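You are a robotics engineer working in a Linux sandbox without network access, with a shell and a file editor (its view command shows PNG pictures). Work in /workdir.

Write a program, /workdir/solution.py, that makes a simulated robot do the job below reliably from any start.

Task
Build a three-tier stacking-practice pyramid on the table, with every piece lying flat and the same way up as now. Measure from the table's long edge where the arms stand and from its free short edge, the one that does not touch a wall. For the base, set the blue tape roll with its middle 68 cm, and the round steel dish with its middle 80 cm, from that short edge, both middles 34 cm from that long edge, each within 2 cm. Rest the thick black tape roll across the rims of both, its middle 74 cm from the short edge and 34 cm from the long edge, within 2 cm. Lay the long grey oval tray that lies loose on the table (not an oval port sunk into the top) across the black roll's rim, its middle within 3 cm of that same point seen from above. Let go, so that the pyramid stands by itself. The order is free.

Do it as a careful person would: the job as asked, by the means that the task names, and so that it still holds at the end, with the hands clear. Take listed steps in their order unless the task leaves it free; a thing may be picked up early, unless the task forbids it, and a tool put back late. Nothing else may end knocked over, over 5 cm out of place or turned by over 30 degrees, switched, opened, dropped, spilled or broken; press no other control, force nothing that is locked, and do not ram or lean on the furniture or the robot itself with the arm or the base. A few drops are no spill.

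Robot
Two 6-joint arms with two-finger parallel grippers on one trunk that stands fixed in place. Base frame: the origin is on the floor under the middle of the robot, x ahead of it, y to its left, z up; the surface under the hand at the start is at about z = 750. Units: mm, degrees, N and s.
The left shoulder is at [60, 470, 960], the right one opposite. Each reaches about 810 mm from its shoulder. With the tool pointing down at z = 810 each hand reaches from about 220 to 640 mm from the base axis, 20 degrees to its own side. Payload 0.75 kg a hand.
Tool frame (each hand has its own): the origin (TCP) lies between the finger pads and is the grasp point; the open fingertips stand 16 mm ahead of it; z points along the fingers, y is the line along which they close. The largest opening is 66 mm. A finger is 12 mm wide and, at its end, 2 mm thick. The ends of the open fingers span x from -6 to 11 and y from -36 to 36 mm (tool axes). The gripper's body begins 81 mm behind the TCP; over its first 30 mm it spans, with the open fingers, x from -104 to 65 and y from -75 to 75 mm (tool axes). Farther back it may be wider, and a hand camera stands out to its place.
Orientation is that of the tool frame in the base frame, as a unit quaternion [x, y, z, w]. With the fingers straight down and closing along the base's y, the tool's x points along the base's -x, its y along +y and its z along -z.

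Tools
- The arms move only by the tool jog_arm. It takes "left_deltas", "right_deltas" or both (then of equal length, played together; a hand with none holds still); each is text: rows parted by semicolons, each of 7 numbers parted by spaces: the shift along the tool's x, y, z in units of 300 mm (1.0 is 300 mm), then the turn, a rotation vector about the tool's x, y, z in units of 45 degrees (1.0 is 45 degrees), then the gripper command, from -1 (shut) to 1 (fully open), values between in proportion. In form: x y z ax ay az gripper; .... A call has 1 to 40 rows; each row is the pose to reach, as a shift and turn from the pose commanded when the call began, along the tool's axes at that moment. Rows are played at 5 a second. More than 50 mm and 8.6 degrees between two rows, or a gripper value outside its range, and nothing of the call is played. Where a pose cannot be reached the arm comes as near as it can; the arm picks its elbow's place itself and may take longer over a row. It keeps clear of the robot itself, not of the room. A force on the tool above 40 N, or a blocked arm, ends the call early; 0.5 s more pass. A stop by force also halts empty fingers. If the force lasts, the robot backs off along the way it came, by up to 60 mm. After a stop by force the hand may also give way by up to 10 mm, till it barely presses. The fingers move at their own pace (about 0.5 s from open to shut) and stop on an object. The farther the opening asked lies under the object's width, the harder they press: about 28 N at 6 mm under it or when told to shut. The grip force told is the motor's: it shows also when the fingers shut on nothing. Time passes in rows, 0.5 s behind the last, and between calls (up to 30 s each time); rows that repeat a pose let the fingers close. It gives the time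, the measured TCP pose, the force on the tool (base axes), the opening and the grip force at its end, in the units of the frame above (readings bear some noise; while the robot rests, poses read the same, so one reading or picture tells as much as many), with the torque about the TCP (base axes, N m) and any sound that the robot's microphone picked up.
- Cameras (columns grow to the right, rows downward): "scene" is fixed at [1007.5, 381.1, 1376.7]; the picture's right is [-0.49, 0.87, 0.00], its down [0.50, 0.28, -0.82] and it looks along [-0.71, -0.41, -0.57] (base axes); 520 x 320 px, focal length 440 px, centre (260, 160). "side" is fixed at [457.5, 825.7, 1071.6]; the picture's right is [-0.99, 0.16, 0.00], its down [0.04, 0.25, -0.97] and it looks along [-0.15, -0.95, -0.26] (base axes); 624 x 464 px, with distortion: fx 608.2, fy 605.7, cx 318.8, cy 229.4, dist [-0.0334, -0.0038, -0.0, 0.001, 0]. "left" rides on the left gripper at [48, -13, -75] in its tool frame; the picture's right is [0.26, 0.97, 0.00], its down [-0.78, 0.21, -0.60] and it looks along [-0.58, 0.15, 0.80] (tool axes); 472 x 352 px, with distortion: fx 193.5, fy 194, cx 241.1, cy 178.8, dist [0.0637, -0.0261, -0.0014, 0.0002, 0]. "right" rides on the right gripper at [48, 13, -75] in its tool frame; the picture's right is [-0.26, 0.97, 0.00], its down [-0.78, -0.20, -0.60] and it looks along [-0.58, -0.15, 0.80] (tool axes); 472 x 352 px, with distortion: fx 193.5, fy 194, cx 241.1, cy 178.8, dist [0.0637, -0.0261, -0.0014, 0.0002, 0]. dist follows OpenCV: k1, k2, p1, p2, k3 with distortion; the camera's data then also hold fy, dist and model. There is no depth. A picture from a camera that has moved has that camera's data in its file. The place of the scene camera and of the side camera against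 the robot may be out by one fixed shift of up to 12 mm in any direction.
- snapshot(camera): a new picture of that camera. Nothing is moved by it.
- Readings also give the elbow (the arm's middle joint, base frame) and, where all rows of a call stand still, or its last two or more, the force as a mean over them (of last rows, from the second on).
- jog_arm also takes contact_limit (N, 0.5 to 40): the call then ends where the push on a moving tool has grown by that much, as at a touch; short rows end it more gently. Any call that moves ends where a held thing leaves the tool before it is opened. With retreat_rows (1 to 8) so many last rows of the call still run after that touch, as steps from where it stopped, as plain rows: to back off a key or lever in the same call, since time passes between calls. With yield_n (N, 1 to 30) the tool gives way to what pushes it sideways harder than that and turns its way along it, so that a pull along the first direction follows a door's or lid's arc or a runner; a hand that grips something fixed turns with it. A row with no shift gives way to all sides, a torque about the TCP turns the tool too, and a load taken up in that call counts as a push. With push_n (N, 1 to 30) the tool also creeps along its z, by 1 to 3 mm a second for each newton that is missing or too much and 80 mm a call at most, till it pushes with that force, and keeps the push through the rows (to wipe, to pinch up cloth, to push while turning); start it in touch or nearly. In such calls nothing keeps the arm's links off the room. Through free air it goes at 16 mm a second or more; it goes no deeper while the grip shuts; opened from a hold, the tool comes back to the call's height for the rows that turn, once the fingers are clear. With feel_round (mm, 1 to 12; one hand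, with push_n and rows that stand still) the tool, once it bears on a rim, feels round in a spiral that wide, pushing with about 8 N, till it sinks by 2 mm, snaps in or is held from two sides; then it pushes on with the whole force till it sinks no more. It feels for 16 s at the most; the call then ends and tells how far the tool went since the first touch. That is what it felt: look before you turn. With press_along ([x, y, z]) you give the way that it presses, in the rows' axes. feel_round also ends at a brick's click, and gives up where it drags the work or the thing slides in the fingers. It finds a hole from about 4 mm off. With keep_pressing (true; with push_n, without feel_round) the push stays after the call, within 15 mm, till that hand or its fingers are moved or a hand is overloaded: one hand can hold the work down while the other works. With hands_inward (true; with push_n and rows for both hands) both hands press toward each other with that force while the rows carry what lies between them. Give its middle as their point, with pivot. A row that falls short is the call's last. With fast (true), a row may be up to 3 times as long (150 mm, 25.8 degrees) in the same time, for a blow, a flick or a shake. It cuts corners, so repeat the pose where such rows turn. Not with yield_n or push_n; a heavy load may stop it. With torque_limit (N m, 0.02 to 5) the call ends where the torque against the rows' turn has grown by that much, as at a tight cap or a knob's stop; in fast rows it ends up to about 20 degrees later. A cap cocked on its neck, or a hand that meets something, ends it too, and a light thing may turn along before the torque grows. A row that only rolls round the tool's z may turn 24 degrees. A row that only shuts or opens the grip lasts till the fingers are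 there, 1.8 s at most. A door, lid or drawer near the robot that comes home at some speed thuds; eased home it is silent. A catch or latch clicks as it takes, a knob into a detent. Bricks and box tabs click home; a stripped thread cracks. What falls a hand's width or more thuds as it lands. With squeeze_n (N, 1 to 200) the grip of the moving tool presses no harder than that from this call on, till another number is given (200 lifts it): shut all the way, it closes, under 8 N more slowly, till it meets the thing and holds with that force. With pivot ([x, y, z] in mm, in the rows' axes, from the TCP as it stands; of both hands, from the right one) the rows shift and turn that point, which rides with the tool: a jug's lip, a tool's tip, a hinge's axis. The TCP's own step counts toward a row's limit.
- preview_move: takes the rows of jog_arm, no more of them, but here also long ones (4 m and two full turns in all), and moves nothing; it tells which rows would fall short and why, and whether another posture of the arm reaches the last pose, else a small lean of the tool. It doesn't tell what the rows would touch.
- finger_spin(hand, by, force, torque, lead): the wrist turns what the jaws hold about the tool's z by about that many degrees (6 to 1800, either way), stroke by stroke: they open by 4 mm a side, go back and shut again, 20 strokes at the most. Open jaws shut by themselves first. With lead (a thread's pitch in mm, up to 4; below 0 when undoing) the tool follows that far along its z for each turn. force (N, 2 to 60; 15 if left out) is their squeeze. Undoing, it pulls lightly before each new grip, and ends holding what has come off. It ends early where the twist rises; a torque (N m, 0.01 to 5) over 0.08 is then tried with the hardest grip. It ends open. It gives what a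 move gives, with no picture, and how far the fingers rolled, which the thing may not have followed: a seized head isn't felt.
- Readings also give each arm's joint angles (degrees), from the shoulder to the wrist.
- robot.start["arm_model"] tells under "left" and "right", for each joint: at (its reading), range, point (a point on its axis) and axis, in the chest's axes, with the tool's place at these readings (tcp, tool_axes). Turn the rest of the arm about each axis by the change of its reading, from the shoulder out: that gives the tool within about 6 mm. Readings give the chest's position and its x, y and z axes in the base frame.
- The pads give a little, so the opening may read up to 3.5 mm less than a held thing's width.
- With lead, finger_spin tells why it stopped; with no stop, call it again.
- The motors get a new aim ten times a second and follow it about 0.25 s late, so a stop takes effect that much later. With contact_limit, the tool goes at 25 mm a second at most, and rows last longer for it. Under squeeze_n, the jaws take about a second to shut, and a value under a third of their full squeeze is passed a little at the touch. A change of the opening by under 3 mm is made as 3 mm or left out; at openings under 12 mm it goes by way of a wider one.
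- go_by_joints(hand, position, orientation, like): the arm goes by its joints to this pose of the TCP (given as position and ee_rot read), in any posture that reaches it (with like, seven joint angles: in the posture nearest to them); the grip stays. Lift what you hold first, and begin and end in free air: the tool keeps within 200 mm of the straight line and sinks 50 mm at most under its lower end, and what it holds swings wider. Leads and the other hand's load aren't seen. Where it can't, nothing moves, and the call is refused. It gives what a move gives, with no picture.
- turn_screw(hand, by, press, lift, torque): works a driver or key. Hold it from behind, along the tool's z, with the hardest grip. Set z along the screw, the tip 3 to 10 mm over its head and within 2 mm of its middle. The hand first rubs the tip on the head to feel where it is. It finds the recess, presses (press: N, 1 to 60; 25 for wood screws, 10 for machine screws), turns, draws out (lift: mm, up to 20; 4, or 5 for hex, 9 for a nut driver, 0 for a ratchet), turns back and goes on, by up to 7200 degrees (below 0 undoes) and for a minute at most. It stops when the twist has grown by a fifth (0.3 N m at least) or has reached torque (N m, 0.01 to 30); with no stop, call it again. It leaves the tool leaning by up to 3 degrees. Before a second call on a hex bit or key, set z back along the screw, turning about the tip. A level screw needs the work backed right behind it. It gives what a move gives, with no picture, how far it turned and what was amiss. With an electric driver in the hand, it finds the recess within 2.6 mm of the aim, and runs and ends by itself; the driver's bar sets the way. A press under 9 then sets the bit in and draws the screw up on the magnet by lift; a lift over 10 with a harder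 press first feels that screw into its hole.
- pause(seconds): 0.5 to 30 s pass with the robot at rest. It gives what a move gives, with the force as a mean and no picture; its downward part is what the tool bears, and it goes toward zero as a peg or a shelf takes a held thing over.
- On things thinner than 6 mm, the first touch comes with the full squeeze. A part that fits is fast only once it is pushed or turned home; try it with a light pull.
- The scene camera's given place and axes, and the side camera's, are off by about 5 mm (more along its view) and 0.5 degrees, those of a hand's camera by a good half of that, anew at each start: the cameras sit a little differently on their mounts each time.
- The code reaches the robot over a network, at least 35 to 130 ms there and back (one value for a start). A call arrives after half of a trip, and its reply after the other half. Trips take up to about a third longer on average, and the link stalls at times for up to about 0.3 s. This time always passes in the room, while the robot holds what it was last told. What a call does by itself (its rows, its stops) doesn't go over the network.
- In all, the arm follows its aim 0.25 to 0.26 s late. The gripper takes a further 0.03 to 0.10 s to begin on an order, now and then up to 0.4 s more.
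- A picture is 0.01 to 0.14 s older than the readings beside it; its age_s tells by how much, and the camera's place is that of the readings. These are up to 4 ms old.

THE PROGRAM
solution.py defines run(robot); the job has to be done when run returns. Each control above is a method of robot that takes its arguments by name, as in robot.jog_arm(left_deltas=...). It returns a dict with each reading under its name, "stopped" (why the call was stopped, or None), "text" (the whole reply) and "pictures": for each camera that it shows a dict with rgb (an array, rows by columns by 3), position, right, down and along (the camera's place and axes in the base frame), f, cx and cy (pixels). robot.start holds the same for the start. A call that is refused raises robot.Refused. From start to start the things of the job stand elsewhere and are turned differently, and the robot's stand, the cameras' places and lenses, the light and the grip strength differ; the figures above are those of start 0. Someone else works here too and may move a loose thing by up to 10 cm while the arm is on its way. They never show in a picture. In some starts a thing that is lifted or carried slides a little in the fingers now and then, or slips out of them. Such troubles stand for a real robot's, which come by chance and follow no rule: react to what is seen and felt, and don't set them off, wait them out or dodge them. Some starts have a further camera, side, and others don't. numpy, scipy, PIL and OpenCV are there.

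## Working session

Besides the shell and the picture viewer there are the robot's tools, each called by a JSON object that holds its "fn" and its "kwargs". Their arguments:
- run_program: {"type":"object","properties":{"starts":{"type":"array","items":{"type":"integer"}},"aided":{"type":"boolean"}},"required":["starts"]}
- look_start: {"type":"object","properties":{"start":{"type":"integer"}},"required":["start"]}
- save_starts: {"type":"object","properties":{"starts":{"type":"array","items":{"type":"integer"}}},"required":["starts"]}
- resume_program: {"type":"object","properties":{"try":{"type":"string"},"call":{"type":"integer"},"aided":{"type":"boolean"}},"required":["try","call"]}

Start 0 reads:
time: 0.0
left_position: [322.6, 146.7, 1040.2]
left_ee_rot: [0.0, 1.0, 0.004, -0.004]
left_wrist_force: [0.2, 0.1, 0.9]
left_wrist_torque: [-0.01, -0.02, -0.03]
left_opening: 66.1
left_gripper_force: 0.0
left_joint angles: [50.9, 11.6, 0.0, 78.8, 0.0, 90.3, 50.9]
left_elbow: [135.0, 378.1, 1242.0]
right_position: [329.4, -129.8, 1025.4]
right_ee_rot: [0.0, 1.0, -0.005, -0.004]
right_wrist_force: [0.5, 0.0, 0.2]
right_wrist_torque: [0.03, -0.02, 0.05]
right_opening: 66.1
right_gripper_force: 0.1
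right_joint angles: [51.6, 15.3, 0.0, 76.3, 0.0, 89.2, 51.5]
right_elbow: [145.0, -363.1, 1234.0]
chest position: [0.2, -0.0, 959.9]
chest axes: [[1.0, -0.0002, 0.0], [0.0002, 1.0, 0.0], [0.0, 0.0, 1.0]]
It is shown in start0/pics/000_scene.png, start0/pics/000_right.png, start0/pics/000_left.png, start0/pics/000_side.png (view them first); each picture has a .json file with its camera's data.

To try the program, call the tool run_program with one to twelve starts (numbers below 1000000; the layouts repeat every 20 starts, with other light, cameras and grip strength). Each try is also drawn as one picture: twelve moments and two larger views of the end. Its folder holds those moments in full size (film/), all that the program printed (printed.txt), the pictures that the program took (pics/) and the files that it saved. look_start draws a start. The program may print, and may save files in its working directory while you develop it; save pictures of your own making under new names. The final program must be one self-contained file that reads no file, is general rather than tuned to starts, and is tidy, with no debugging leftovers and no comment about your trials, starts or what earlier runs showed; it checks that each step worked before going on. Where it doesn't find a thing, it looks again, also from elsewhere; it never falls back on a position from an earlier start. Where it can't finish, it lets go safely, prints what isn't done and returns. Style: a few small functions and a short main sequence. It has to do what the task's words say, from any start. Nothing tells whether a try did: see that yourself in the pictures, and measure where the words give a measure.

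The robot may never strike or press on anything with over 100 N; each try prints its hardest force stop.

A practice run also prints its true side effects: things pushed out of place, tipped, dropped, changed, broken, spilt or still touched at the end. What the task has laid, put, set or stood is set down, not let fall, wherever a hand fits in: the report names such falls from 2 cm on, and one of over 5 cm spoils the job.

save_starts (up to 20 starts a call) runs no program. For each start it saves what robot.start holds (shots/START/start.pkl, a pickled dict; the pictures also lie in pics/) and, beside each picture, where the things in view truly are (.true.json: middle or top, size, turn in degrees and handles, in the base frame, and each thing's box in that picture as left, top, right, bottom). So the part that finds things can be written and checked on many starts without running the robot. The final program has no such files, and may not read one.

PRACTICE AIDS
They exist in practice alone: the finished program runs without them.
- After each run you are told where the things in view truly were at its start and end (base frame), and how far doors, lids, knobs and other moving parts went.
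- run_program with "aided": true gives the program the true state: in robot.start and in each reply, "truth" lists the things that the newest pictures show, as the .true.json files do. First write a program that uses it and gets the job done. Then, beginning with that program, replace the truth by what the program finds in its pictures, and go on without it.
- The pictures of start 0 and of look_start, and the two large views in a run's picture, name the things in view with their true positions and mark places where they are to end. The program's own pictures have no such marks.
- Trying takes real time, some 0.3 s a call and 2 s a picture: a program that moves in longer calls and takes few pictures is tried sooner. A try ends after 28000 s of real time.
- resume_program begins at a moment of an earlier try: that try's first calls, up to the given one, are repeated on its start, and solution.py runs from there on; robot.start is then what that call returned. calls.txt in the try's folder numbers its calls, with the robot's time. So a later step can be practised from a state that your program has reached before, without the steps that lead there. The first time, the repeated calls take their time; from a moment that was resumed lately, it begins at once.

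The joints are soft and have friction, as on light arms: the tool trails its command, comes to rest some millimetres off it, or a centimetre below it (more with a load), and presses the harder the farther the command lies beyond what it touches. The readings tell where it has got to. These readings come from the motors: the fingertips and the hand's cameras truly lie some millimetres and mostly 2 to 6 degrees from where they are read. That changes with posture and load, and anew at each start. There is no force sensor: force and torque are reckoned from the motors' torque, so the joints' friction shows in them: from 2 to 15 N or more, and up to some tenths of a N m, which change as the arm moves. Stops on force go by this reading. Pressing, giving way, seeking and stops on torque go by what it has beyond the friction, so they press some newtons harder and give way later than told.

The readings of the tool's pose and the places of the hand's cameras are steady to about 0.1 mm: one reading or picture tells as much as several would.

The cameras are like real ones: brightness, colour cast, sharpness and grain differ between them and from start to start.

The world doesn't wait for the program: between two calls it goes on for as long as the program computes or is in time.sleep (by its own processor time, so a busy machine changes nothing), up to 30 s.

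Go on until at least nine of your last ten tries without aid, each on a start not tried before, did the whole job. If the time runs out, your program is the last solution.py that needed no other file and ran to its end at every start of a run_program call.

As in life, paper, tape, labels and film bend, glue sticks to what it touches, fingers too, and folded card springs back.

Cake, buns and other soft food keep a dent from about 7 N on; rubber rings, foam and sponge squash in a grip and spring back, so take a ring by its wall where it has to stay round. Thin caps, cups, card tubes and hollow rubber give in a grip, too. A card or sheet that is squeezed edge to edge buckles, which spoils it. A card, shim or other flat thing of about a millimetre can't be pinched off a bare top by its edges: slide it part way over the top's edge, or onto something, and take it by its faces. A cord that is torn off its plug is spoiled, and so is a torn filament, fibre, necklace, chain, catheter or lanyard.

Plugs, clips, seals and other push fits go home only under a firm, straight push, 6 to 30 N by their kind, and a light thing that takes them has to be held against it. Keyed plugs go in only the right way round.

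```bash
cd /workdir; ls -laR . | head -50; for f in start0/pics/*.json; do echo $f; cat $f; echo; done; nproc; free -g; python3 -V; pip list 2>/dev/null
```

```text
.:
total 16
drwxr-xr-x  4 agent agent 4096 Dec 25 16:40 .
drwxr-xr-x 22 root  root  4096 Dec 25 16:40 ..
drwxr-xr-x  2 agent agent 4096 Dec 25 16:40 pics
drwxr-xr-x  3 agent agent 4096 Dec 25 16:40 start0

./pics:
total 8
drwxr-xr-x 2 agent agent 4096 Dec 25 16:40 .
drwxr-xr-x 4 agent agent 4096 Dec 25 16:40 ..

./start0:
total 12
drwxr-xr-x 3 agent agent 4096 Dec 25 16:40 .
drwxr-xr-x 4 agent agent 4096 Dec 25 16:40 ..
drwxr-xr-x 2 agent agent 4096 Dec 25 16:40 pics

./start0/pics:
total 968
drwxr-xr-x 2 agent agent   4096 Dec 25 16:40 .
drwxr-xr-x 3 agent agent   4096 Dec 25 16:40 ..
-rw-r--r-- 1 agent agent    275 Jan  1  1970 000_left.json
-rw-r--r-- 1 agent agent 194983 Jan  1  1970 000_left.png
-rw-r--r-- 1 agent agent    277 Jan  1  1970 000_right.json
-rw-r--r-- 1 agent agent 231184 Jan  1  1970 000_right.png
-rw-r--r-- 1 agent agent    197 Jan  1  1970 000_scene.json
-rw-r--r-- 1 agent agent 210529 Jan  1  1970 000_scene.png
-rw-r--r-- 1 agent agent    272 Jan  1  1970 000_side.json
-rw-r--r-- 1 agent agent 320662 Jan  1  1970 000_side.png
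start0/pics/000_left.json
{"position": [275.0, 132.9, 1115.3], "right": [-0.2559, 0.9667, 0.0105], "down": [0.7788, 0.1997, 0.5946], "along": [0.5727, 0.1603, -0.8039], "f": 193.5, "cx": 241.1, "cy": 178.8, "fy": 194.0, "dist": [0.0637, -0.0261, -0.0014, 0.0002, 0], "model": "radial", "age_s": 0.039}
start0/pics/000_right.json
{"position": [282.2, -117.1, 1099.7], "right": [0.2556, 0.9667, -0.0112], "down": [0.7795, -0.1992, 0.594], "along": [0.5719, -0.1606, -0.8044], "f": 193.5, "cx": 241.1, "cy": 178.8, "fy": 194.0, "dist": [0.0637, -0.0261, -0.0014, 0.0002, 0], "model": "radial", "age_s": 0.021}
start0/pics/000_scene.json
{"position": [1007.5, 381.1, 1376.7], "right": [-0.4947, 0.8691, 0.0], "down": [0.4968, 0.2828, -0.8205], "along": [-0.7131, -0.4059, -0.5717], "f": 439.6, "cx": 260.0, "cy": 160.0, "age_s": 0.042}
start0/pics/000_side.json
{"position": [457.5, 825.7, 1071.6], "right": [-0.9872, 0.1595, 0.0], "down": [0.0411, 0.2545, -0.9662], "along": [-0.1541, -0.9538, -0.2578], "f": 608.2, "cx": 318.8, "cy": 229.4, "fy": 605.7, "dist": [-0.0334, -0.0038, -0.0, 0.001, 0], "model": "radial", "age_s": 0.034}
2
               total        used        free      shared  buff/cache   available
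Mem:               3           0           3           0           0           3
Swap:              0           0           0
Python 3.13.15
```

View /workdir/start0/pics/000_scene.png

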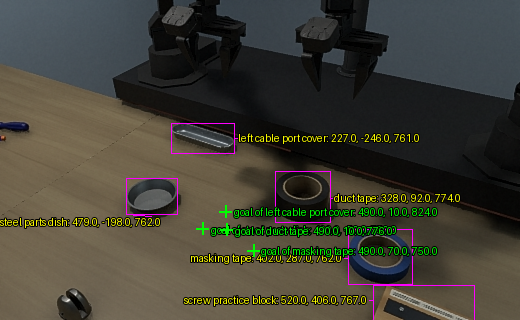

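View /workdir/start0/pics/000_right.png

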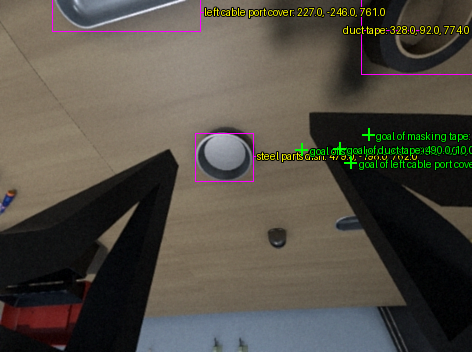

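View /workdir/start0/pics/000_left.png

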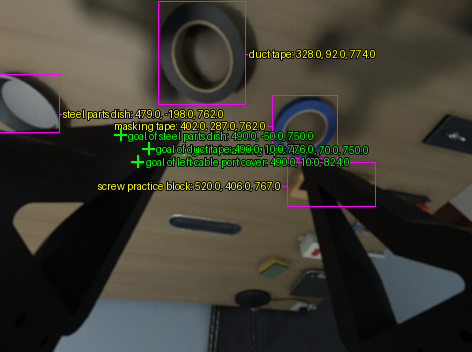

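View /workdir/start0/pics/000_side.png

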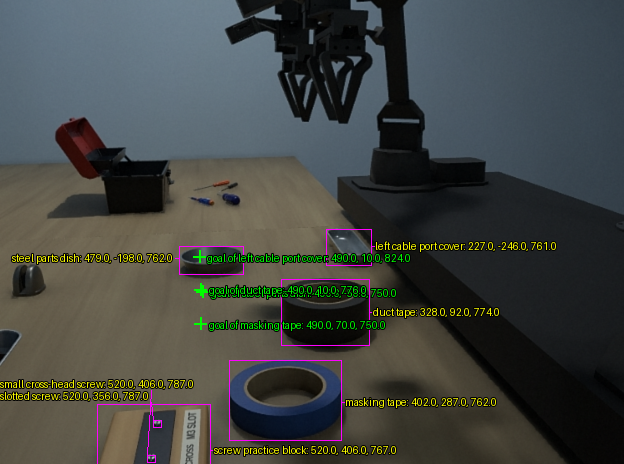

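{"fn": "save_starts", "kwargs": {"starts": [0,1,2,3,4,5,6,7,8,9,10,11,12,13,14,15,16,17,18,19]}}

```text
shots/0: start.pkl, pics/000_scene.true.json, pics/000_right.true.json, pics/000_left.true.json, pics/000_side.true.json
shots/1: start.pkl, pics/000_scene.true.json, pics/000_right.true.json, pics/000_left.true.json, pics/000_side.true.json
shots/2: start.pkl, pics/000_scene.true.json, pics/000_right.true.json, pics/000_left.true.json, pics/000_side.true.json
shots/3: start.pkl, pics/000_scene.true.json, pics/000_right.true.json, pics/000_left.true.json, pics/000_side.true.json
shots/4: start.pkl, pics/000_scene.true.json, pics/000_right.true.json, pics/000_left.true.json, pics/000_side.true.json
shots/5: start.pkl, pics/000_scene.true.json, pics/000_right.true.json, pics/000_left.true.json, pics/000_side.true.json
shots/6: start.pkl, pics/000_scene.true.json, pics/000_right.true.json, pics/000_left.true.json, pics/000_side.true.json
shots/7: start.pkl, pics/000_scene.true.json, pics/000_right.true.json, pics/000_left.true.json, pics/000_side.true.json
shots/8: start.pkl, pics/000_scene.true.json, pics/000_right.true.json, pics/000_left.true.json, pics/000_side.true.json
shots/9: start.pkl, pics/000_scene.true.json, pics/000_right.true.json, pics/000_left.true.json, pics/000_side.true.json
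shots/10: start.pkl, pics/000_scene.true.json, pics/000_right.true.json, pics/000_left.true.json, pics/000_side.true.json
shots/11: start.pkl, pics/000_scene.true.json, pics/000_right.true.json, pics/000_left.true.json, pics/000_side.true.json
shots/12: start.pkl, pics/000_scene.true.json, pics/000_right.true.json, pics/000_left.true.json, pics/000_side.true.json
shots/13: start.pkl, pics/000_scene.true.json, pics/000_right.true.json, pics/000_left.true.json, pics/000_side.true.json
shots/14: start.pkl, pics/000_scene.true.json, pics/000_right.true.json, pics/000_left.true.json, pics/000_side.true.json
shots/15: start.pkl, pics/000_scene.true.json, pics/000_right.true.json, pics/000_left.true.json, pics/000_side.true.json
shots/16: start.pkl, pics/000_scene.true.json, pics/000_right.true.json, pics/000_left.true.json, pics/000_side.true.json
shots/17: start.pkl, pics/000_scene.true.json, pics/000_right.true.json, pics/000_left.true.json, pics/000_side.true.json
shots/18: start.pkl, pics/000_scene.true.json, pics/000_right.true.json, pics/000_left.true.json, pics/000_side.true.json
shots/19: start.pkl, pics/000_scene.true.json, pics/000_right.true.json, pics/000_left.true.json, pics/000_side.true.json
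```

```bash
cd /workdir; ls shots/0 shots/0/pics; for c in scene right left side; do cat shots/0/pics/000_$c.true.json; echo; done; python3 -c "
import pickle
s=pickle.load(open('shots/0/start.pkl','rb'))
for k,v in s.items():
    if k=='pictures':
        for c,p in v.items(): print(c,{a:(b if a!='rgb' else b.shape) for a,b in p.items()})
    else: print(k,repr(v))
"; python3 -c "
import numpy,scipy,cv2,PIL;print(numpy.__version__,scipy.__version__,cv2.__version__,PIL.__version__)
import matplotlib"
```

```text
shots/0:
pics
start.pkl

shots/0/pics:
000_left.json
000_left.png
000_left.true.json
000_right.json
000_right.png
000_right.true.json
000_scene.json
000_scene.png
000_scene.true.json
000_side.json
000_side.png
000_side.true.json
{"time_s": 0.0, "things": [{"name": "masking tape", "centre": [402.0, 287.0, 762.0], "size": [112.0, 112.0, 25.0], "yaw": -90.0, "tilt": 0, "foot_top_z": [750.0, 775.0], "box": [348, 229, 412, 284]}, {"name": "left table side", "top": [550.0, 10.0, 750.0], "size": [400.0, 260.0], "yaw": -90.0}, {"name": "steel parts dish", "centre": [479.0, -198.0, 762.0], "size": [105.0, 102.0, 24.0], "yaw": -14.0, "tilt": 0, "foot_top_z": [750.0, 774.0], "box": [126, 178, 177, 214]}, {"name": "duct tape", "centre": [328.0, 92.0, 774.0], "size": [115.0, 115.0, 48.0], "yaw": 47.0, "tilt": 0, "foot_top_z": [750.0, 798.0], "box": [275, 171, 330, 222]}, {"name": "left cable port cover", "centre": [227.0, -246.0, 761.0], "size": [189.0, 54.0, 23.0], "yaw": -90.0, "tilt": 0, "foot_top_z": [750.0, 773.0], "box": [171, 123, 234, 153]}, {"name": "slotted screw", "centre": [520.0, 356.0, 787.0], "moves": "turns", "axis": [0.0, 0.0, 1.0], "pivot": [520.0, 356.0, 785.0], "now": 1080.0, "shut_open": [0.0, 1080.0]}, {"name": "small cross-head screw", "centre": [520.0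, 406.0, 787.0], "moves": "turns", "axis": [0.0, 0.0, 1.0], "pivot": [520.0, 406.0, 785.0], "now": 1080.0, "shut_open": [0.0, 1080.0]}, {"name": "screw practice block", "centre": [520.0, 406.0, 767.0], "size": [170.0, 85.0, 34.0], "yaw": -90.0, "tilt": 0, "foot_top_z": [750.0, 784.0], "box": [373, 285, 474, 320]}]}
{"time_s": 0.0, "things": [{"name": "masking tape", "centre": [402.0, 287.0, 762.0], "size": [112.0, 112.0, 25.0], "yaw": -90.0, "tilt": 0, "foot_top_z": [750.0, 775.0]}, {"name": "left table side", "top": [550.0, 10.0, 750.0], "size": [400.0, 260.0], "yaw": -90.0}, {"name": "steel parts dish", "centre": [479.0, -198.0, 762.0], "size": [105.0, 102.0, 24.0], "yaw": -14.0, "tilt": 0, "foot_top_z": [750.0, 774.0], "box": [195, 133, 253, 181]}, {"name": "duct tape", "centre": [328.0, 92.0, 774.0], "size": [115.0, 115.0, 48.0], "yaw": 47.0, "tilt": 0, "foot_top_z": [750.0, 798.0], "box": [361, -9, 490, 74]}, {"name": "left cable port cover", "centre": [227.0, -246.0, 761.0], "size": [189.0, 54.0, 23.0], "yaw": -90.0, "tilt": 0, "foot_top_z": [750.0, 773.0], "box": [52, -8, 200, 31]}, {"name": "slotted screw", "centre": [520.0, 356.0, 787.0], "moves": "turns", "axis": [0.0, 0.0, 1.0], "pivot": [520.0, 356.0, 785.0], "now": 1080.0, "shut_open": [0.0, 1080.0]}, {"name": "small cross-head screw", "centre": [520.0, 406.0, 787.0], "moves": "turns", "axis": [0.0, 0.0, 1.0], "pivot": [520.0, 406.0, 785.0], "now": 1080.0, "shut_open": [0.0, 1080.0]}, {"name": "screw practice block", "centre": [520.0, 406.0, 767.0], "size": [170.0, 85.0, 34.0], "yaw": -90.0, "tilt": 0, "foot_top_z": [750.0, 784.0]}]}
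{"time_s": 0.0, "things": [{"name": "masking tape", "centre": [402.0, 287.0, 762.0], "size": [112.0, 112.0, 25.0], "yaw": -90.0, "tilt": 0, "foot_top_z": [750.0, 775.0], "box": [272, 95, 337, 158]}, {"name": "left table side", "top": [550.0, 10.0, 750.0], "size": [400.0, 260.0], "yaw": -90.0}, {"name": "steel parts dish", "centre": [479.0, -198.0, 762.0], "size": [105.0, 102.0, 24.0], "yaw": -14.0, "tilt": 0, "foot_top_z": [750.0, 774.0], "box": [-8, 74, 59, 132]}, {"name": "duct tape", "centre": [328.0, 92.0, 774.0], "size": [115.0, 115.0, 48.0], "yaw": 47.0, "tilt": 0, "foot_top_z": [750.0, 798.0], "box": [158, 1, 245, 104]}, {"name": "left cable port cover", "centre": [227.0, -246.0, 761.0], "size": [189.0, 54.0, 23.0], "yaw": -90.0, "tilt": 0, "foot_top_z": [750.0, 773.0]}, {"name": "slotted screw", "centre": [520.0, 356.0, 787.0], "moves": "turns", "axis": [0.0, 0.0, 1.0], "pivot": [520.0, 356.0, 785.0], "now": 1080.0, "shut_open": [0.0, 1080.0]}, {"name": "small cross-head screw", "centre": [520.0, 406.0, 787.0], "moves": "turns", "axis": [0.0, 0.0, 1.0], "pivot": [520.0, 406.0, 785.0], "now": 1080.0, "shut_open": [0.0, 1080.0]}, {"name": "screw practice block", "centre": [520.0, 406.0, 767.0], "size": [170.0, 85.0, 34.0], "yaw": -90.0, "tilt": 0, "foot_top_z": [750.0, 784.0], "box": [287, 162, 375, 206]}]}
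{"time_s": 0.0, "things": [{"name": "masking tape", "centre": [402.0, 287.0, 762.0], "size": [112.0, 112.0, 25.0], "yaw": -90.0, "tilt": 0, "foot_top_z": [750.0, 775.0], "box": [229, 360, 341, 440]}, {"name": "left table side", "top": [550.0, 10.0, 750.0], "size": [400.0, 260.0], "yaw": -90.0}, {"name": "steel parts dish", "centre": [479.0, -198.0, 762.0], "size": [105.0, 102.0, 24.0], "yaw": -14.0, "tilt": 0, "foot_top_z": [750.0, 774.0], "box": [179, 246, 243, 274]}, {"name": "duct tape", "centre": [328.0, 92.0, 774.0], "size": [115.0, 115.0, 48.0], "yaw": 47.0, "tilt": 0, "foot_top_z": [750.0, 798.0], "box": [281, 279, 369, 345]}, {"name": "left cable port cover", "centre": [227.0, -246.0, 761.0], "size": [189.0, 54.0, 23.0], "yaw": -90.0, "tilt": 0, "foot_top_z": [750.0, 773.0], "box": [326, 229, 371, 265]}, {"name": "slotted screw", "centre": [520.0, 356.0, 787.0], "moves": "turns", "axis": [0.0, 0.0, 1.0], "pivot": [520.0, 356.0, 785.0], "now": 1080.0, "shut_open": [0.0, 1080.0], "box": [153, 420, 161, 427]}, {"name": "small cross-head screw", "centre": [520.0, 406.0, 787.0], "moves": "turns", "axis": [0.0, 0.0, 1.0], "pivot": [520.0, 406.0, 785.0], "now": 1080.0, "shut_open": [0.0, 1080.0], "box": [147, 455, 155, 462]}, {"name": "screw practice block", "centre": [520.0, 406.0, 767.0], "size": [170.0, 85.0, 34.0], "yaw": -90.0, "tilt": 0, "foot_top_z": [750.0, 784.0], "box": [97, 404, 210, 468]}]}
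stopped None
text 'time: 0.0\nleft_position: [322.6, 146.7, 1040.2]\nleft_ee_rot: [0.0, 1.0, 0.004, -0.004]\nleft_wrist_force: [0.2, 0.1, 0.9]\nleft_wrist_torque: [-0.01, -0.02, -0.03]\nleft_opening: 66.1\nleft_gripper_force: 0.0\nleft_joint angles: [50.9, 11.6, 0.0, 78.8, 0.0, 90.3, 50.9]\nleft_elbow: [135.0, 378.1, 1242.0]\nright_position: [329.4, -129.8, 1025.4]\nright_ee_rot: [0.0, 1.0, -0.005, -0.004]\nright_wrist_force: [0.5, 0.0, 0.2]\nright_wrist_torque: [0.03, -0.02, 0.05]\nright_opening: 66.1\nright_gripper_force: 0.1\nright_joint angles: [51.6, 15.3, 0.0, 76.3, 0.0, 89.2, 51.5]\nright_elbow: [145.0, -363.1, 1234.0]\nchest position: [0.2, -0.0, 959.9]\nchest axes: [[1.0, -0.0002, 0.0], [0.0002, 1.0, 0.0], [0.0, 0.0, 1.0]]'
time 0.0
left_position [322.6, 146.7, 1040.2]
left_ee_rot [0.0, 1.0, 0.004, -0.004]
left_wrist_force [0.2, 0.1, 0.9]
left_wrist_torque [-0.01, -0.02, -0.03]
left_opening 66.1
left_gripper_force 0.0
left_joint angles [50.9, 11.6, 0.0, 78.8, 0.0, 90.3, 50.9]
left_elbow [135.0, 378.1, 1242.0]
right_position [329.4, -129.8, 1025.4]
right_ee_rot [0.0, 1.0, -0.005, -0.004]
right_wrist_force [0.5, 0.0, 0.2]
right_wrist_torque [0.03, -0.02, 0.05]
right_opening 66.1
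right_gripper_force 0.1
right_joint angles [51.6, 15.3, 0.0, 76.3, 0.0, 89.2, 51.5]
right_elbow [145.0, -363.1, 1234.0]
chest position [0.2, -0.0, 959.9]
chest axes [[1.0, -0.0002, 0.0], [0.0002, 1.0, 0.0], [0.0, 0.0, 1.0]]
scene {'position': array([1007.5,  381.1, 1376.7]), 'right': array([-0.4947,  0.8691,  0.    ]), 'down': array([ 0.4968,  0.2828, -0.8205]), 'along': array([-0.7131, -0.4059, -0.5717]), 'f': 439.6, 'cx': 260.0, 'cy': 160.0, 'age_s': 0.042, 'rgb': (320, 520, 3)}
right {'position': array([ 282.2, -117.1, 1099.7]), 'right': array([ 0.2556,  0.9667, -0.0112]), 'down': array([ 0.7795, -0.1992,  0.594 ]), 'along': array([ 0.5719, -0.1606, -0.8044]), 'f': 193.5, 'cx': 241.1, 'cy': 178.8, 'fy': 194.0, 'dist': array([ 0.0637, -0.0261, -0.0014,  0.0002,  0.    ]), 'model': 'radial', 'age_s': 0.021, 'rgb': (352, 472, 3)}
left {'position': array([ 275. ,  132.9, 1115.3]), 'right': array([-0.2559,  0.9667,  0.0105]), 'down': array([0.7788, 0.1997, 0.5946]), 'along': array([ 0.5727,  0.1603, -0.8039]), 'f': 193.5, 'cx': 241.1, 'cy': 178.8, 'fy': 194.0, 'dist': array([ 0.0637, -0.0261, -0.0014,  0.0002,  0.    ]), 'model': 'radial', 'age_s': 0.039, 'rgb': (352, 472, 3)}
side {'position': array([ 457.5,  825.7, 1071.6]), 'right': array([-0.9872,  0.1595,  0.    ]), 'down': array([ 0.0411,  0.2545, -0.9662]), 'along': array([-0.1541, -0.9538, -0.2578]), 'f': 608.2, 'cx': 318.8, 'cy': 229.4, 'fy': 605.7, 'dist': array([-0.0334, -0.0038, -0.    ,  0.001 ,  0.    ]), 'model': 'radial', 'age_s': 0.034, 'rgb': (464, 624, 3)}
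arm_model {'left': {'at': [50.89, 11.6, 0.0, 78.79, 0.02, 90.3, 50.87], 'range': [[-175.0, 175.0], [-104.0, 70.0], [0.0, 0.0], [2.0, 178.0], [-175.0, 175.0], [-105.0, 126.0], [-175.0, 175.0]], 'point': [[60.0, 470.0, -48.1], [60.0, 470.0, 0.0], [60.0, 470.0, 0.0], [134.9, 377.9, 281.9], [261.0, 222.7, 280.5], [324.1, 145.1, 279.9], [323.3, 146.1, 175.1]], 'axis': [[0.0, 0.0, -1.0], [0.776, 0.6308, 0.0], [0.0, 0.0, 0.0], [0.776, 0.6308, 0.0], [-0.6307, 0.776, 0.0068], [0.776, 0.6308, -0.0004], [0.0079, -0.009, 0.9999]], 'slides': [False, False, False, False, False, False, False], 'tcp': [322.6, 146.9, 80.1], 'tool_axes': [[-1.0, -0.0004, 0.0071], [-0.0003, 1.0, 0.009], [-0.0071, 0.009, -0.9999]]}, 'right': {'at': [51.63, 15.34, 0.0, 76.26, 0.03, 89.19, 51.52], 'range': [[-175.0, 175.0], [-104.0, 70.0], [0.0, 0.0], [2.0, 178.0], [-175.0, 175.0], [-105.0, 126.0], [-175.0, 175.0]], 'point': [[60.0, -470.0, -48.0], [60.0, -470.0, 0.0], [60.0, -470.0, 0.0], [144.9, -362.7, 273.5], [269.0, -206.0, 268.0], [331.1, -127.6, 265.2], [330.2, -128.7, 160.4]], 'axis': [[0.0, 0.0, 1.0], [-0.784, 0.6208, 0.0], [0.0, 0.0, 0.0], [-0.784, 0.6208, 0.0], [0.6205, 0.7837, -0.0279], [-0.784, 0.6208, 0.0005], [-0.009, -0.0105, -0.9999]], 'slides': [False, False, False, False, False, False, False], 'tcp': [329.4, -129.7, 65.4], 'tool_axes': [[-1.0, -0.001, 0.0082], [-0.0011, 0.9999, -0.0105], [-0.0082, -0.0105, -0.9999]]}}
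2.3.5 1.16.1 4.12.0 12.3.0Traceback (most recent call last):
  File "<string>", line 3, in <module>
    import matplotlib
ModuleNotFoundError: No module named 'matplotlib'
```

```bash
cd /workdir; mkdir -p dev; cat > dev/util.py <<'E'
import pickle,json,glob,os,numpy as np,cv2
def load(s): return pickle.load(open(f'/workdir/shots/{s}/start.pkl','rb'))
def truth(s):
    d={}
    for f in glob.glob(f'/workdir/shots/{s}/pics/*.true.json'):
        for t in json.load(open(f))['things']: d[t['name']]=t
    return d
def save(n,im): cv2.imwrite('/workdir/pics/'+n,cv2.cvtColor(np.ascontiguousarray(im),cv2.COLOR_RGB2BGR))
def mont(ims,n,labels=None):
    h=max(i.shape[0] for i in ims);w=max(i.shape[1] for i in ims)
    r=(len(ims)+n-1)//n
    out=np.zeros((r*h,n*w,3),np.uint8)
    for k,i in enumerate(ims):
        i=i.copy()
        if labels: cv2.putText(i,str(labels[k]),(3,15),0,0.55,(255,255,0),1)
        out[k//n*h:k//n*h+i.shape[0],k%n*w:k%n*w+i.shape[1]]=i
    return out
E
cd dev; python3 -c "
from util import *
for s in range(20):
    S=load(s);T=truth(s)
    print(s,list(S['pictures']),S['left_position'],S['right_position'],S['chest position'],S['pictures']['scene']['position'],S['pictures']['scene']['f'])
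    for n,t in T.items():
        if 'screw' in n and 'block' not in n: continue
        print('    ',n,t.get('centre',t.get('top')),t.get('size'),t.get('yaw'),t.get('tilt'))
for k in range(2):
  save(f'scenes{k}.png',mont([load(s)['pictures']['scene']['rgb'] for s in range(k*12,min(20,k*12+12))],3,range(k*12,k*12+12)))
"
```

```text
0 ['scene', 'right', 'left', 'side'] [322.6, 146.7, 1040.2] [329.4, -129.8, 1025.4] [0.2, -0.0, 959.9] [1007.5  381.1 1376.7] 439.6
     masking tape [402.0, 287.0, 762.0] [112.0, 112.0, 25.0] -90.0 0
     left table side [550.0, 10.0, 750.0] [400.0, 260.0] -90.0 None
     steel parts dish [479.0, -198.0, 762.0] [105.0, 102.0, 24.0] -14.0 0
     duct tape [328.0, 92.0, 774.0] [115.0, 115.0, 48.0] 47.0 0
     left cable port cover [227.0, -246.0, 761.0] [189.0, 54.0, 23.0] -90.0 0
     screw practice block [520.0, 406.0, 767.0] [170.0, 85.0, 34.0] -90.0 0
1 ['scene', 'right', 'left', 'side'] [337.5, 105.6, 1004.8] [321.7, -148.4, 1036.9] [-0.0, -0.0, 959.9] [ 890.9 -298.7 1418. ] 346.0
     masking tape [370.0, 113.0, 762.0] [112.0, 112.0, 25.0] -80.0 0
     left table side [500.0, 60.0, 750.0] [400.0, 260.0] -90.0 None
     steel parts dish [380.0, -238.0, 762.0] [105.0, 102.0, 24.0] -90.0 0
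     duct tape [295.0, -40.0, 774.0] [115.0, 115.0, 48.0] -94.0 0
     left cable port cover [271.0, -221.0, 761.0] [189.0, 54.0, 23.0] -90.0 0
     screw practice block [470.0, 312.0, 767.0] [170.0, 85.0, 34.0] -90.0 0
2 ['scene', 'right', 'left', 'side'] [408.2, 235.1, 985.5] [276.6, -85.8, 1074.2] [0.0, 0.1, 959.9] [ 835.7 -389.4 1507.2] 304.0
     masking tape [295.0, 250.0, 762.0] [112.0, 112.0, 25.0] 83.0 0
     left table side [600.0, 60.0, 750.0] [400.0, 260.0] -90.0 None
     steel parts dish [532.0, -124.0, 762.0] [105.0, 102.0, 24.0] -2.0 0
     duct tape [262.0, 85.0, 774.0] [115.0, 115.0, 48.0] -33.0 0
     left cable port cover [235.0, -138.0, 761.0] [189.0, 54.0, 23.0] -90.0 0
     screw practice block [517.0, 400.0, 767.0] [170.0, 85.0, 34.0] -90.0 0
     right wing nut [400.0, 620.0, 771.0] [37.0, 16.0, 18.0] -90.0 0
3 ['scene', 'right', 'left', 'side'] [391.7, 250.1, 1005.7] [331.2, -126.0, 996.0] [0.0, -0.1, 960.2] [ 981.8  440.3 1425.2] 439.6
     masking tape [385.0, 272.0, 762.0] [112.0, 112.0, 25.0] -102.0 0
     left table side [550.0, 10.0, 750.0] [400.0, 260.0] -90.0 None
     steel parts dish [430.0, -130.0, 762.0] [105.0, 102.0, 24.0] -90.0 0
     duct tape [331.0, 108.0, 774.0] [115.0, 115.0, 48.0] -178.0 0
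     left cable port cover [219.0, -22.0, 761.0] [189.0, 54.0, 23.0] -90.0 0
     screw practice block [520.0, 420.0, 767.0] [170.0, 85.0, 34.0] -90.0 0
     right wing nut [350.0, 570.0, 771.0] [37.0, 16.0, 18.0] -90.0 0
     steel stud plate [350.0, 600.0, 762.0] [120.0, 60.0, 24.0] -90.0 0
4 ['scene', 'right', 'left', 'side'] [326.7, 136.9, 1025.9] [317.7, -157.2, 1035.1] [-0.2, -0.0, 960.0] [ 920.6 -275.6 1546.2] 318.7
     masking tape [296.0, 228.0, 762.0] [112.0, 112.0, 25.0] -95.0 0
     left table side [550.0, 10.0, 750.0] [400.0, 260.0] -90.0 None
     steel parts dish [377.0, -200.0, 762.0] [105.0, 102.0, 24.0] -90.0 0
     duct tape [292.0, -46.0, 774.0] [115.0, 115.0, 48.0] -4.0 0
     left cable port cover [235.0, -261.0, 761.0] [189.0, 54.0, 23.0] -90.0 0
     screw practice block [467.0, 350.0, 767.0] [170.0, 85.0, 34.0] -90.0 0
5 ['scene', 'right', 'left', 'side'] [329.9, 130.2, 1047.0] [328.6, -131.6, 1020.0] [0.1, 0.1, 959.9] [ 950.8 -222.9 1480.4] 315.3
     masking tape [260.0, 240.0, 762.0] [112.0, 112.0, 25.0] -90.0 0
     left table side [550.0, 60.0, 750.0] [400.0, 260.0] -90.0 None
     steel parts dish [418.0, -134.0, 762.0] [105.0, 102.0, 24.0] 75.0 0
     duct tape [245.0, 51.0, 774.0] [115.0, 115.0, 48.0] -107.0 0
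     left cable port cover [281.0, -208.0, 761.0] [189.0, 54.0, 23.0] -90.0 0
     screw practice block [410.0, 400.0, 767.0] [170.0, 85.0, 34.0] -90.0 0
6 ['scene', 'right', 'left', 'side'] [351.8, 226.8, 978.8] [336.0, -112.3, 1028.3] [0.0, -0.0, 959.7] [1048.7 -273.3 1349. ] 348.6
     masking tape [370.0, 268.0, 762.0] [112.0, 112.0, 25.0] -90.0 0
     left table side [550.0, 10.0, 750.0] [400.0, 260.0] -90.0 None
     steel parts dish [532.0, -66.0, 762.0] [105.0, 102.0, 24.0] 76.0 0
     duct tape [276.0, 108.0, 774.0] [115.0, 115.0, 48.0] 5.0 0
     left cable port cover [218.0, -70.0, 761.0] [189.0, 54.0, 23.0] -90.0 0
     screw practice block [520.0, 428.0, 767.0] [170.0, 85.0, 34.0] -90.0 0
     right wing nut [350.0, 570.0, 771.0] [37.0, 16.0, 18.0] -90.0 0
     steel stud plate [350.0, 600.0, 762.0] [120.0, 60.0, 24.0] -90.0 0
7 ['scene', 'right', 'left', 'side'] [374.2, 187.8, 1005.9] [381.3, -171.9, 996.0] [0.0, 0.0, 960.1] [ 381.3 -661.3 1345.4] 365.4
     masking tape [480.0, 93.0, 762.0] [112.0, 112.0, 25.0] -13.0 0
     left table side [650.0, 110.0, 750.0] [400.0, 260.0] -90.0 None
     steel parts dish [530.0, -178.0, 762.0] [105.0, 102.0, 24.0] -90.0 0
     duct tape [314.0, 57.0, 774.0] [115.0, 115.0, 48.0] 11.0 0
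     left cable port cover [303.0, -189.0, 761.0] [189.0, 54.0, 23.0] -90.0 0
     screw practice block [620.0, 372.0, 767.0] [170.0, 85.0, 34.0] -90.0 0
8 ['scene', 'right', 'left', 'side'] [333.4, 118.6, 1046.7] [325.5, -138.9, 991.3] [-0.1, 0.2, 959.9] [ 530.9  902.4 1491.2] 439.6
     masking tape [440.0, 127.0, 762.0] [112.0, 112.0, 25.0] 87.0 0
     left table side [550.0, 10.0, 750.0] [400.0, 260.0] -90.0 None
     steel parts dish [488.0, -191.0, 762.0] [105.0, 102.0, 24.0] -178.0 0
     duct tape [326.0, -24.0, 774.0] [115.0, 115.0, 48.0] 175.0 0
     left cable port cover [388.0, -236.0, 761.0] [189.0, 54.0, 23.0] -90.0 0
     screw practice block [520.0, 311.0, 767.0] [170.0, 85.0, 34.0] -90.0 0
9 ['scene', 'right', 'left', 'side'] [366.7, 201.4, 995.0] [327.3, -135.6, 1022.0] [-0.1, -0.0, 960.1] [ 786.5 -312.2 1639.2] 287.0
     masking tape [267.0, 324.0, 762.0] [112.0, 112.0, 25.0] 177.0 0
     left table side [600.0, 60.0, 750.0] [400.0, 260.0] -90.0 None
     steel parts dish [384.0, -150.0, 762.0] [105.0, 102.0, 24.0] -90.0 0
     duct tape [330.0, 63.0, 774.0] [115.0, 115.0, 48.0] -13.0 0
     left cable port cover [256.0, -229.0, 761.0] [189.0, 54.0, 23.0] -90.0 0
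     screw practice block [474.0, 400.0, 767.0] [170.0, 85.0, 34.0] -90.0 0
10 ['scene', 'right', 'left', 'side'] [314.2, 163.9, 1068.5] [327.2, -135.4, 1061.4] [-0.1, -0.1, 960.1] [1088.7  283.4 1327.2] 439.6
     masking tape [396.0, 130.0, 762.0] [112.0, 112.0, 25.0] 90.0 0
     left table side [600.0, 60.0, 750.0] [400.0, 260.0] -90.0 None
     steel parts dish [367.0, -150.0, 762.0] [105.0, 102.0, 24.0] -90.0 0
     duct tape [257.0, 146.0, 774.0] [115.0, 115.0, 48.0] 102.0 0
     left cable port cover [241.0, -111.0, 761.0] [189.0, 54.0, 23.0] -90.0 0
     screw practice block [457.0, 400.0, 767.0] [170.0, 85.0, 34.0] -90.0 0
11 ['scene', 'right', 'left', 'side'] [275.8, 90.9, 1052.8] [343.1, -239.1, 1056.3] [0.1, 0.1, 960.1] [ 890.6 -541.6 1452.3] 331.8
     masking tape [321.0, 185.0, 762.0] [112.0, 112.0, 25.0] -168.0 0
     left table side [600.0, -40.0, 750.0] [400.0, 260.0] -90.0 None
     steel parts dish [405.0, -250.0, 762.0] [105.0, 102.0, 24.0] -90.0 0
     duct tape [358.0, -13.0, 774.0] [115.0, 115.0, 48.0] 27.0 0
     left cable port cover [235.0, -258.0, 761.0] [189.0, 54.0, 23.0] -90.0 0
     screw practice block [495.0, 300.0, 767.0] [170.0, 85.0, 34.0] -90.0 0
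12 ['scene', 'right', 'left', 'side'] [340.9, 96.5, 1034.9] [329.7, -129.3, 1007.2] [0.1, -0.1, 960.1] [ 775.9 -520.5 1442. ] 330.7
     masking tape [341.0, 179.0, 762.0] [112.0, 112.0, 25.0] 102.0 0
     left table side [550.0, 10.0, 750.0] [400.0, 260.0] -90.0 None
     steel parts dish [376.0, -200.0, 762.0] [105.0, 102.0, 24.0] -90.0 0
     duct tape [274.0, -11.0, 774.0] [115.0, 115.0, 48.0] -24.0 0
     left cable port cover [254.0, -203.0, 761.0] [189.0, 54.0, 23.0] -90.0 0
     screw practice block [466.0, 350.0, 767.0] [170.0, 85.0, 34.0] -90.0 0
13 ['scene', 'right', 'left', 'side'] [326.2, 139.3, 1045.3] [376.9, -180.4, 1002.5] [0.1, 0.0, 960.2] [1032.2  -60.2 1460.6] 345.7
     masking tape [338.0, 313.0, 762.0] [112.0, 112.0, 25.0] -6.0 0
     left table side [550.0, 10.0, 750.0] [400.0, 260.0] -90.0 None
     steel parts dish [501.0, -200.0, 762.0] [105.0, 102.0, 24.0] 0.0 0
     duct tape [277.0, 19.0, 774.0] [115.0, 115.0, 48.0] -11.0 0
     left cable port cover [292.0, -172.0, 761.0] [189.0, 54.0, 23.0] -90.0 0
     screw practice block [520.0, 383.0, 767.0] [170.0, 85.0, 34.0] -90.0 0
14 ['scene', 'right', 'left', 'side'] [437.9, 357.8, 1053.5] [289.7, -15.8, 1075.7] [-0.1, -0.0, 959.9] [ 905.4   14.6 1510.5] 321.9
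     masking tape [248.0, 379.0, 762.0] [112.0, 112.0, 25.0] 3.0 0
     left table side [500.0, 110.0, 750.0] [400.0, 260.0] -90.0 None
     steel parts dish [430.0, -75.0, 762.0] [105.0, 102.0, 24.0] 6.0 0
     duct tape [285.0, 195.0, 774.0] [115.0, 115.0, 48.0] 132.0 0
     left cable port cover [254.0, -130.0, 761.0] [189.0, 54.0, 23.0] -90.0 0
     screw practice block [470.0, 512.0, 767.0] [170.0, 85.0, 34.0] -90.0 0
     test box switch [700.0, 582.0, 793.0] None None None
     right wing nut [300.0, 670.0, 771.0] [37.0, 16.0, 18.0] -90.0 0
15 ['scene', 'right', 'left', 'side'] [336.2, 110.3, 993.2] [316.1, -160.4, 1046.3] [0.1, 0.1, 960.0] [ 908.3  -10.9 1542.9] 413.3
     masking tape [322.0, 216.0, 762.0] [112.0, 112.0, 25.0] 2.0 0
     left table side [500.0, 10.0, 750.0] [400.0, 260.0] -90.0 None
     steel parts dish [413.0, -109.0, 762.0] [105.0, 102.0, 24.0] 101.0 0
     duct tape [259.0, 13.0, 774.0] [115.0, 115.0, 48.0] 75.0 0
     left cable port cover [267.0, -267.0, 761.0] [189.0, 54.0, 23.0] -90.0 0
     screw practice block [439.0, 350.0, 767.0] [170.0, 85.0, 34.0] -90.0 0
16 ['scene', 'right', 'left', 'side'] [360.5, 212.6, 1042.7] [382.9, -167.4, 968.9] [0.0, 0.1, 960.1] [ 883.1 -402.9 1432.5] 318.4
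     masking tape [370.0, 249.0, 762.0] [112.0, 112.0, 25.0] -90.0 0
     left table side [550.0, 10.0, 750.0] [400.0, 260.0] -90.0 None
     steel parts dish [449.0, -60.0, 762.0] [105.0, 102.0, 24.0] -102.0 0
     duct tape [257.0, 86.0, 774.0] [115.0, 115.0, 48.0] -143.0 0
     left cable port cover [222.0, -155.0, 761.0] [189.0, 54.0, 23.0] -90.0 0
     screw practice block [520.0, 409.0, 767.0] [170.0, 85.0, 34.0] -90.0 0
     right wing nut [350.0, 570.0, 771.0] [37.0, 16.0, 18.0] -90.0 0
17 ['scene', 'right', 'left', 'side'] [346.6, 70.4, 987.0] [359.7, -213.6, 974.2] [0.0, 0.1, 959.9] [1086.7 -290.4 1418.2] 346.3
     masking tape [373.0, 154.0, 762.0] [112.0, 112.0, 25.0] -13.0 0
     left table side [600.0, -40.0, 750.0] [400.0, 260.0] -90.0 None
     steel parts dish [425.0, -250.0, 762.0] [105.0, 102.0, 24.0] -90.0 0
     duct tape [368.0, -106.0, 774.0] [115.0, 115.0, 48.0] -116.0 0
     left cable port cover [230.0, -268.0, 761.0] [189.0, 54.0, 23.0] -90.0 0
     screw practice block [515.0, 300.0, 767.0] [170.0, 85.0, 34.0] -90.0 0
18 ['scene', 'right', 'left', 'side'] [429.2, 324.4, 1050.1] [340.8, -95.2, 1019.1] [-0.1, -0.1, 960.0] [ -65.9  294.9 1575.5] 406.0
     masking tape [276.0, 260.0, 762.0] [112.0, 112.0, 25.0] -92.0 0
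     left table side [500.0, 110.0, 750.0] [400.0, 260.0] -90.0 None
     steel parts dish [391.0, -81.0, 762.0] [105.0, 102.0, 24.0] 84.0 0
     duct tape [279.0, 65.0, 774.0] [115.0, 115.0, 48.0] 99.0 0
     left cable port cover [246.0, -203.0, 761.0] [189.0, 54.0, 23.0] -90.0 0
     screw practice block [470.0, 387.0, 767.0] [170.0, 85.0, 34.0] -90.0 0
19 ['scene', 'right', 'left', 'side'] [343.4, 87.7, 1038.5] [323.3, -144.3, 1031.5] [-0.1, 0.2, 960.0] [ 809.6 -660.7 1914.1] 439.6
     masking tape [287.0, 190.0, 762.0] [112.0, 112.0, 25.0] 97.0 0
     left table side [550.0, 10.0, 750.0] [400.0, 260.0] -90.0 None
     steel parts dish [517.0, -182.0, 762.0] [105.0, 102.0, 24.0] -176.0 0
     duct tape [296.0, -61.0, 774.0] [115.0, 115.0, 48.0] 16.0 0
     left cable port cover [291.0, -319.0, 761.0] [189.0, 54.0, 23.0] -90.0 0
     screw practice block [520.0, 271.0, 767.0] [170.0, 85.0, 34.0] -90.0 0
```

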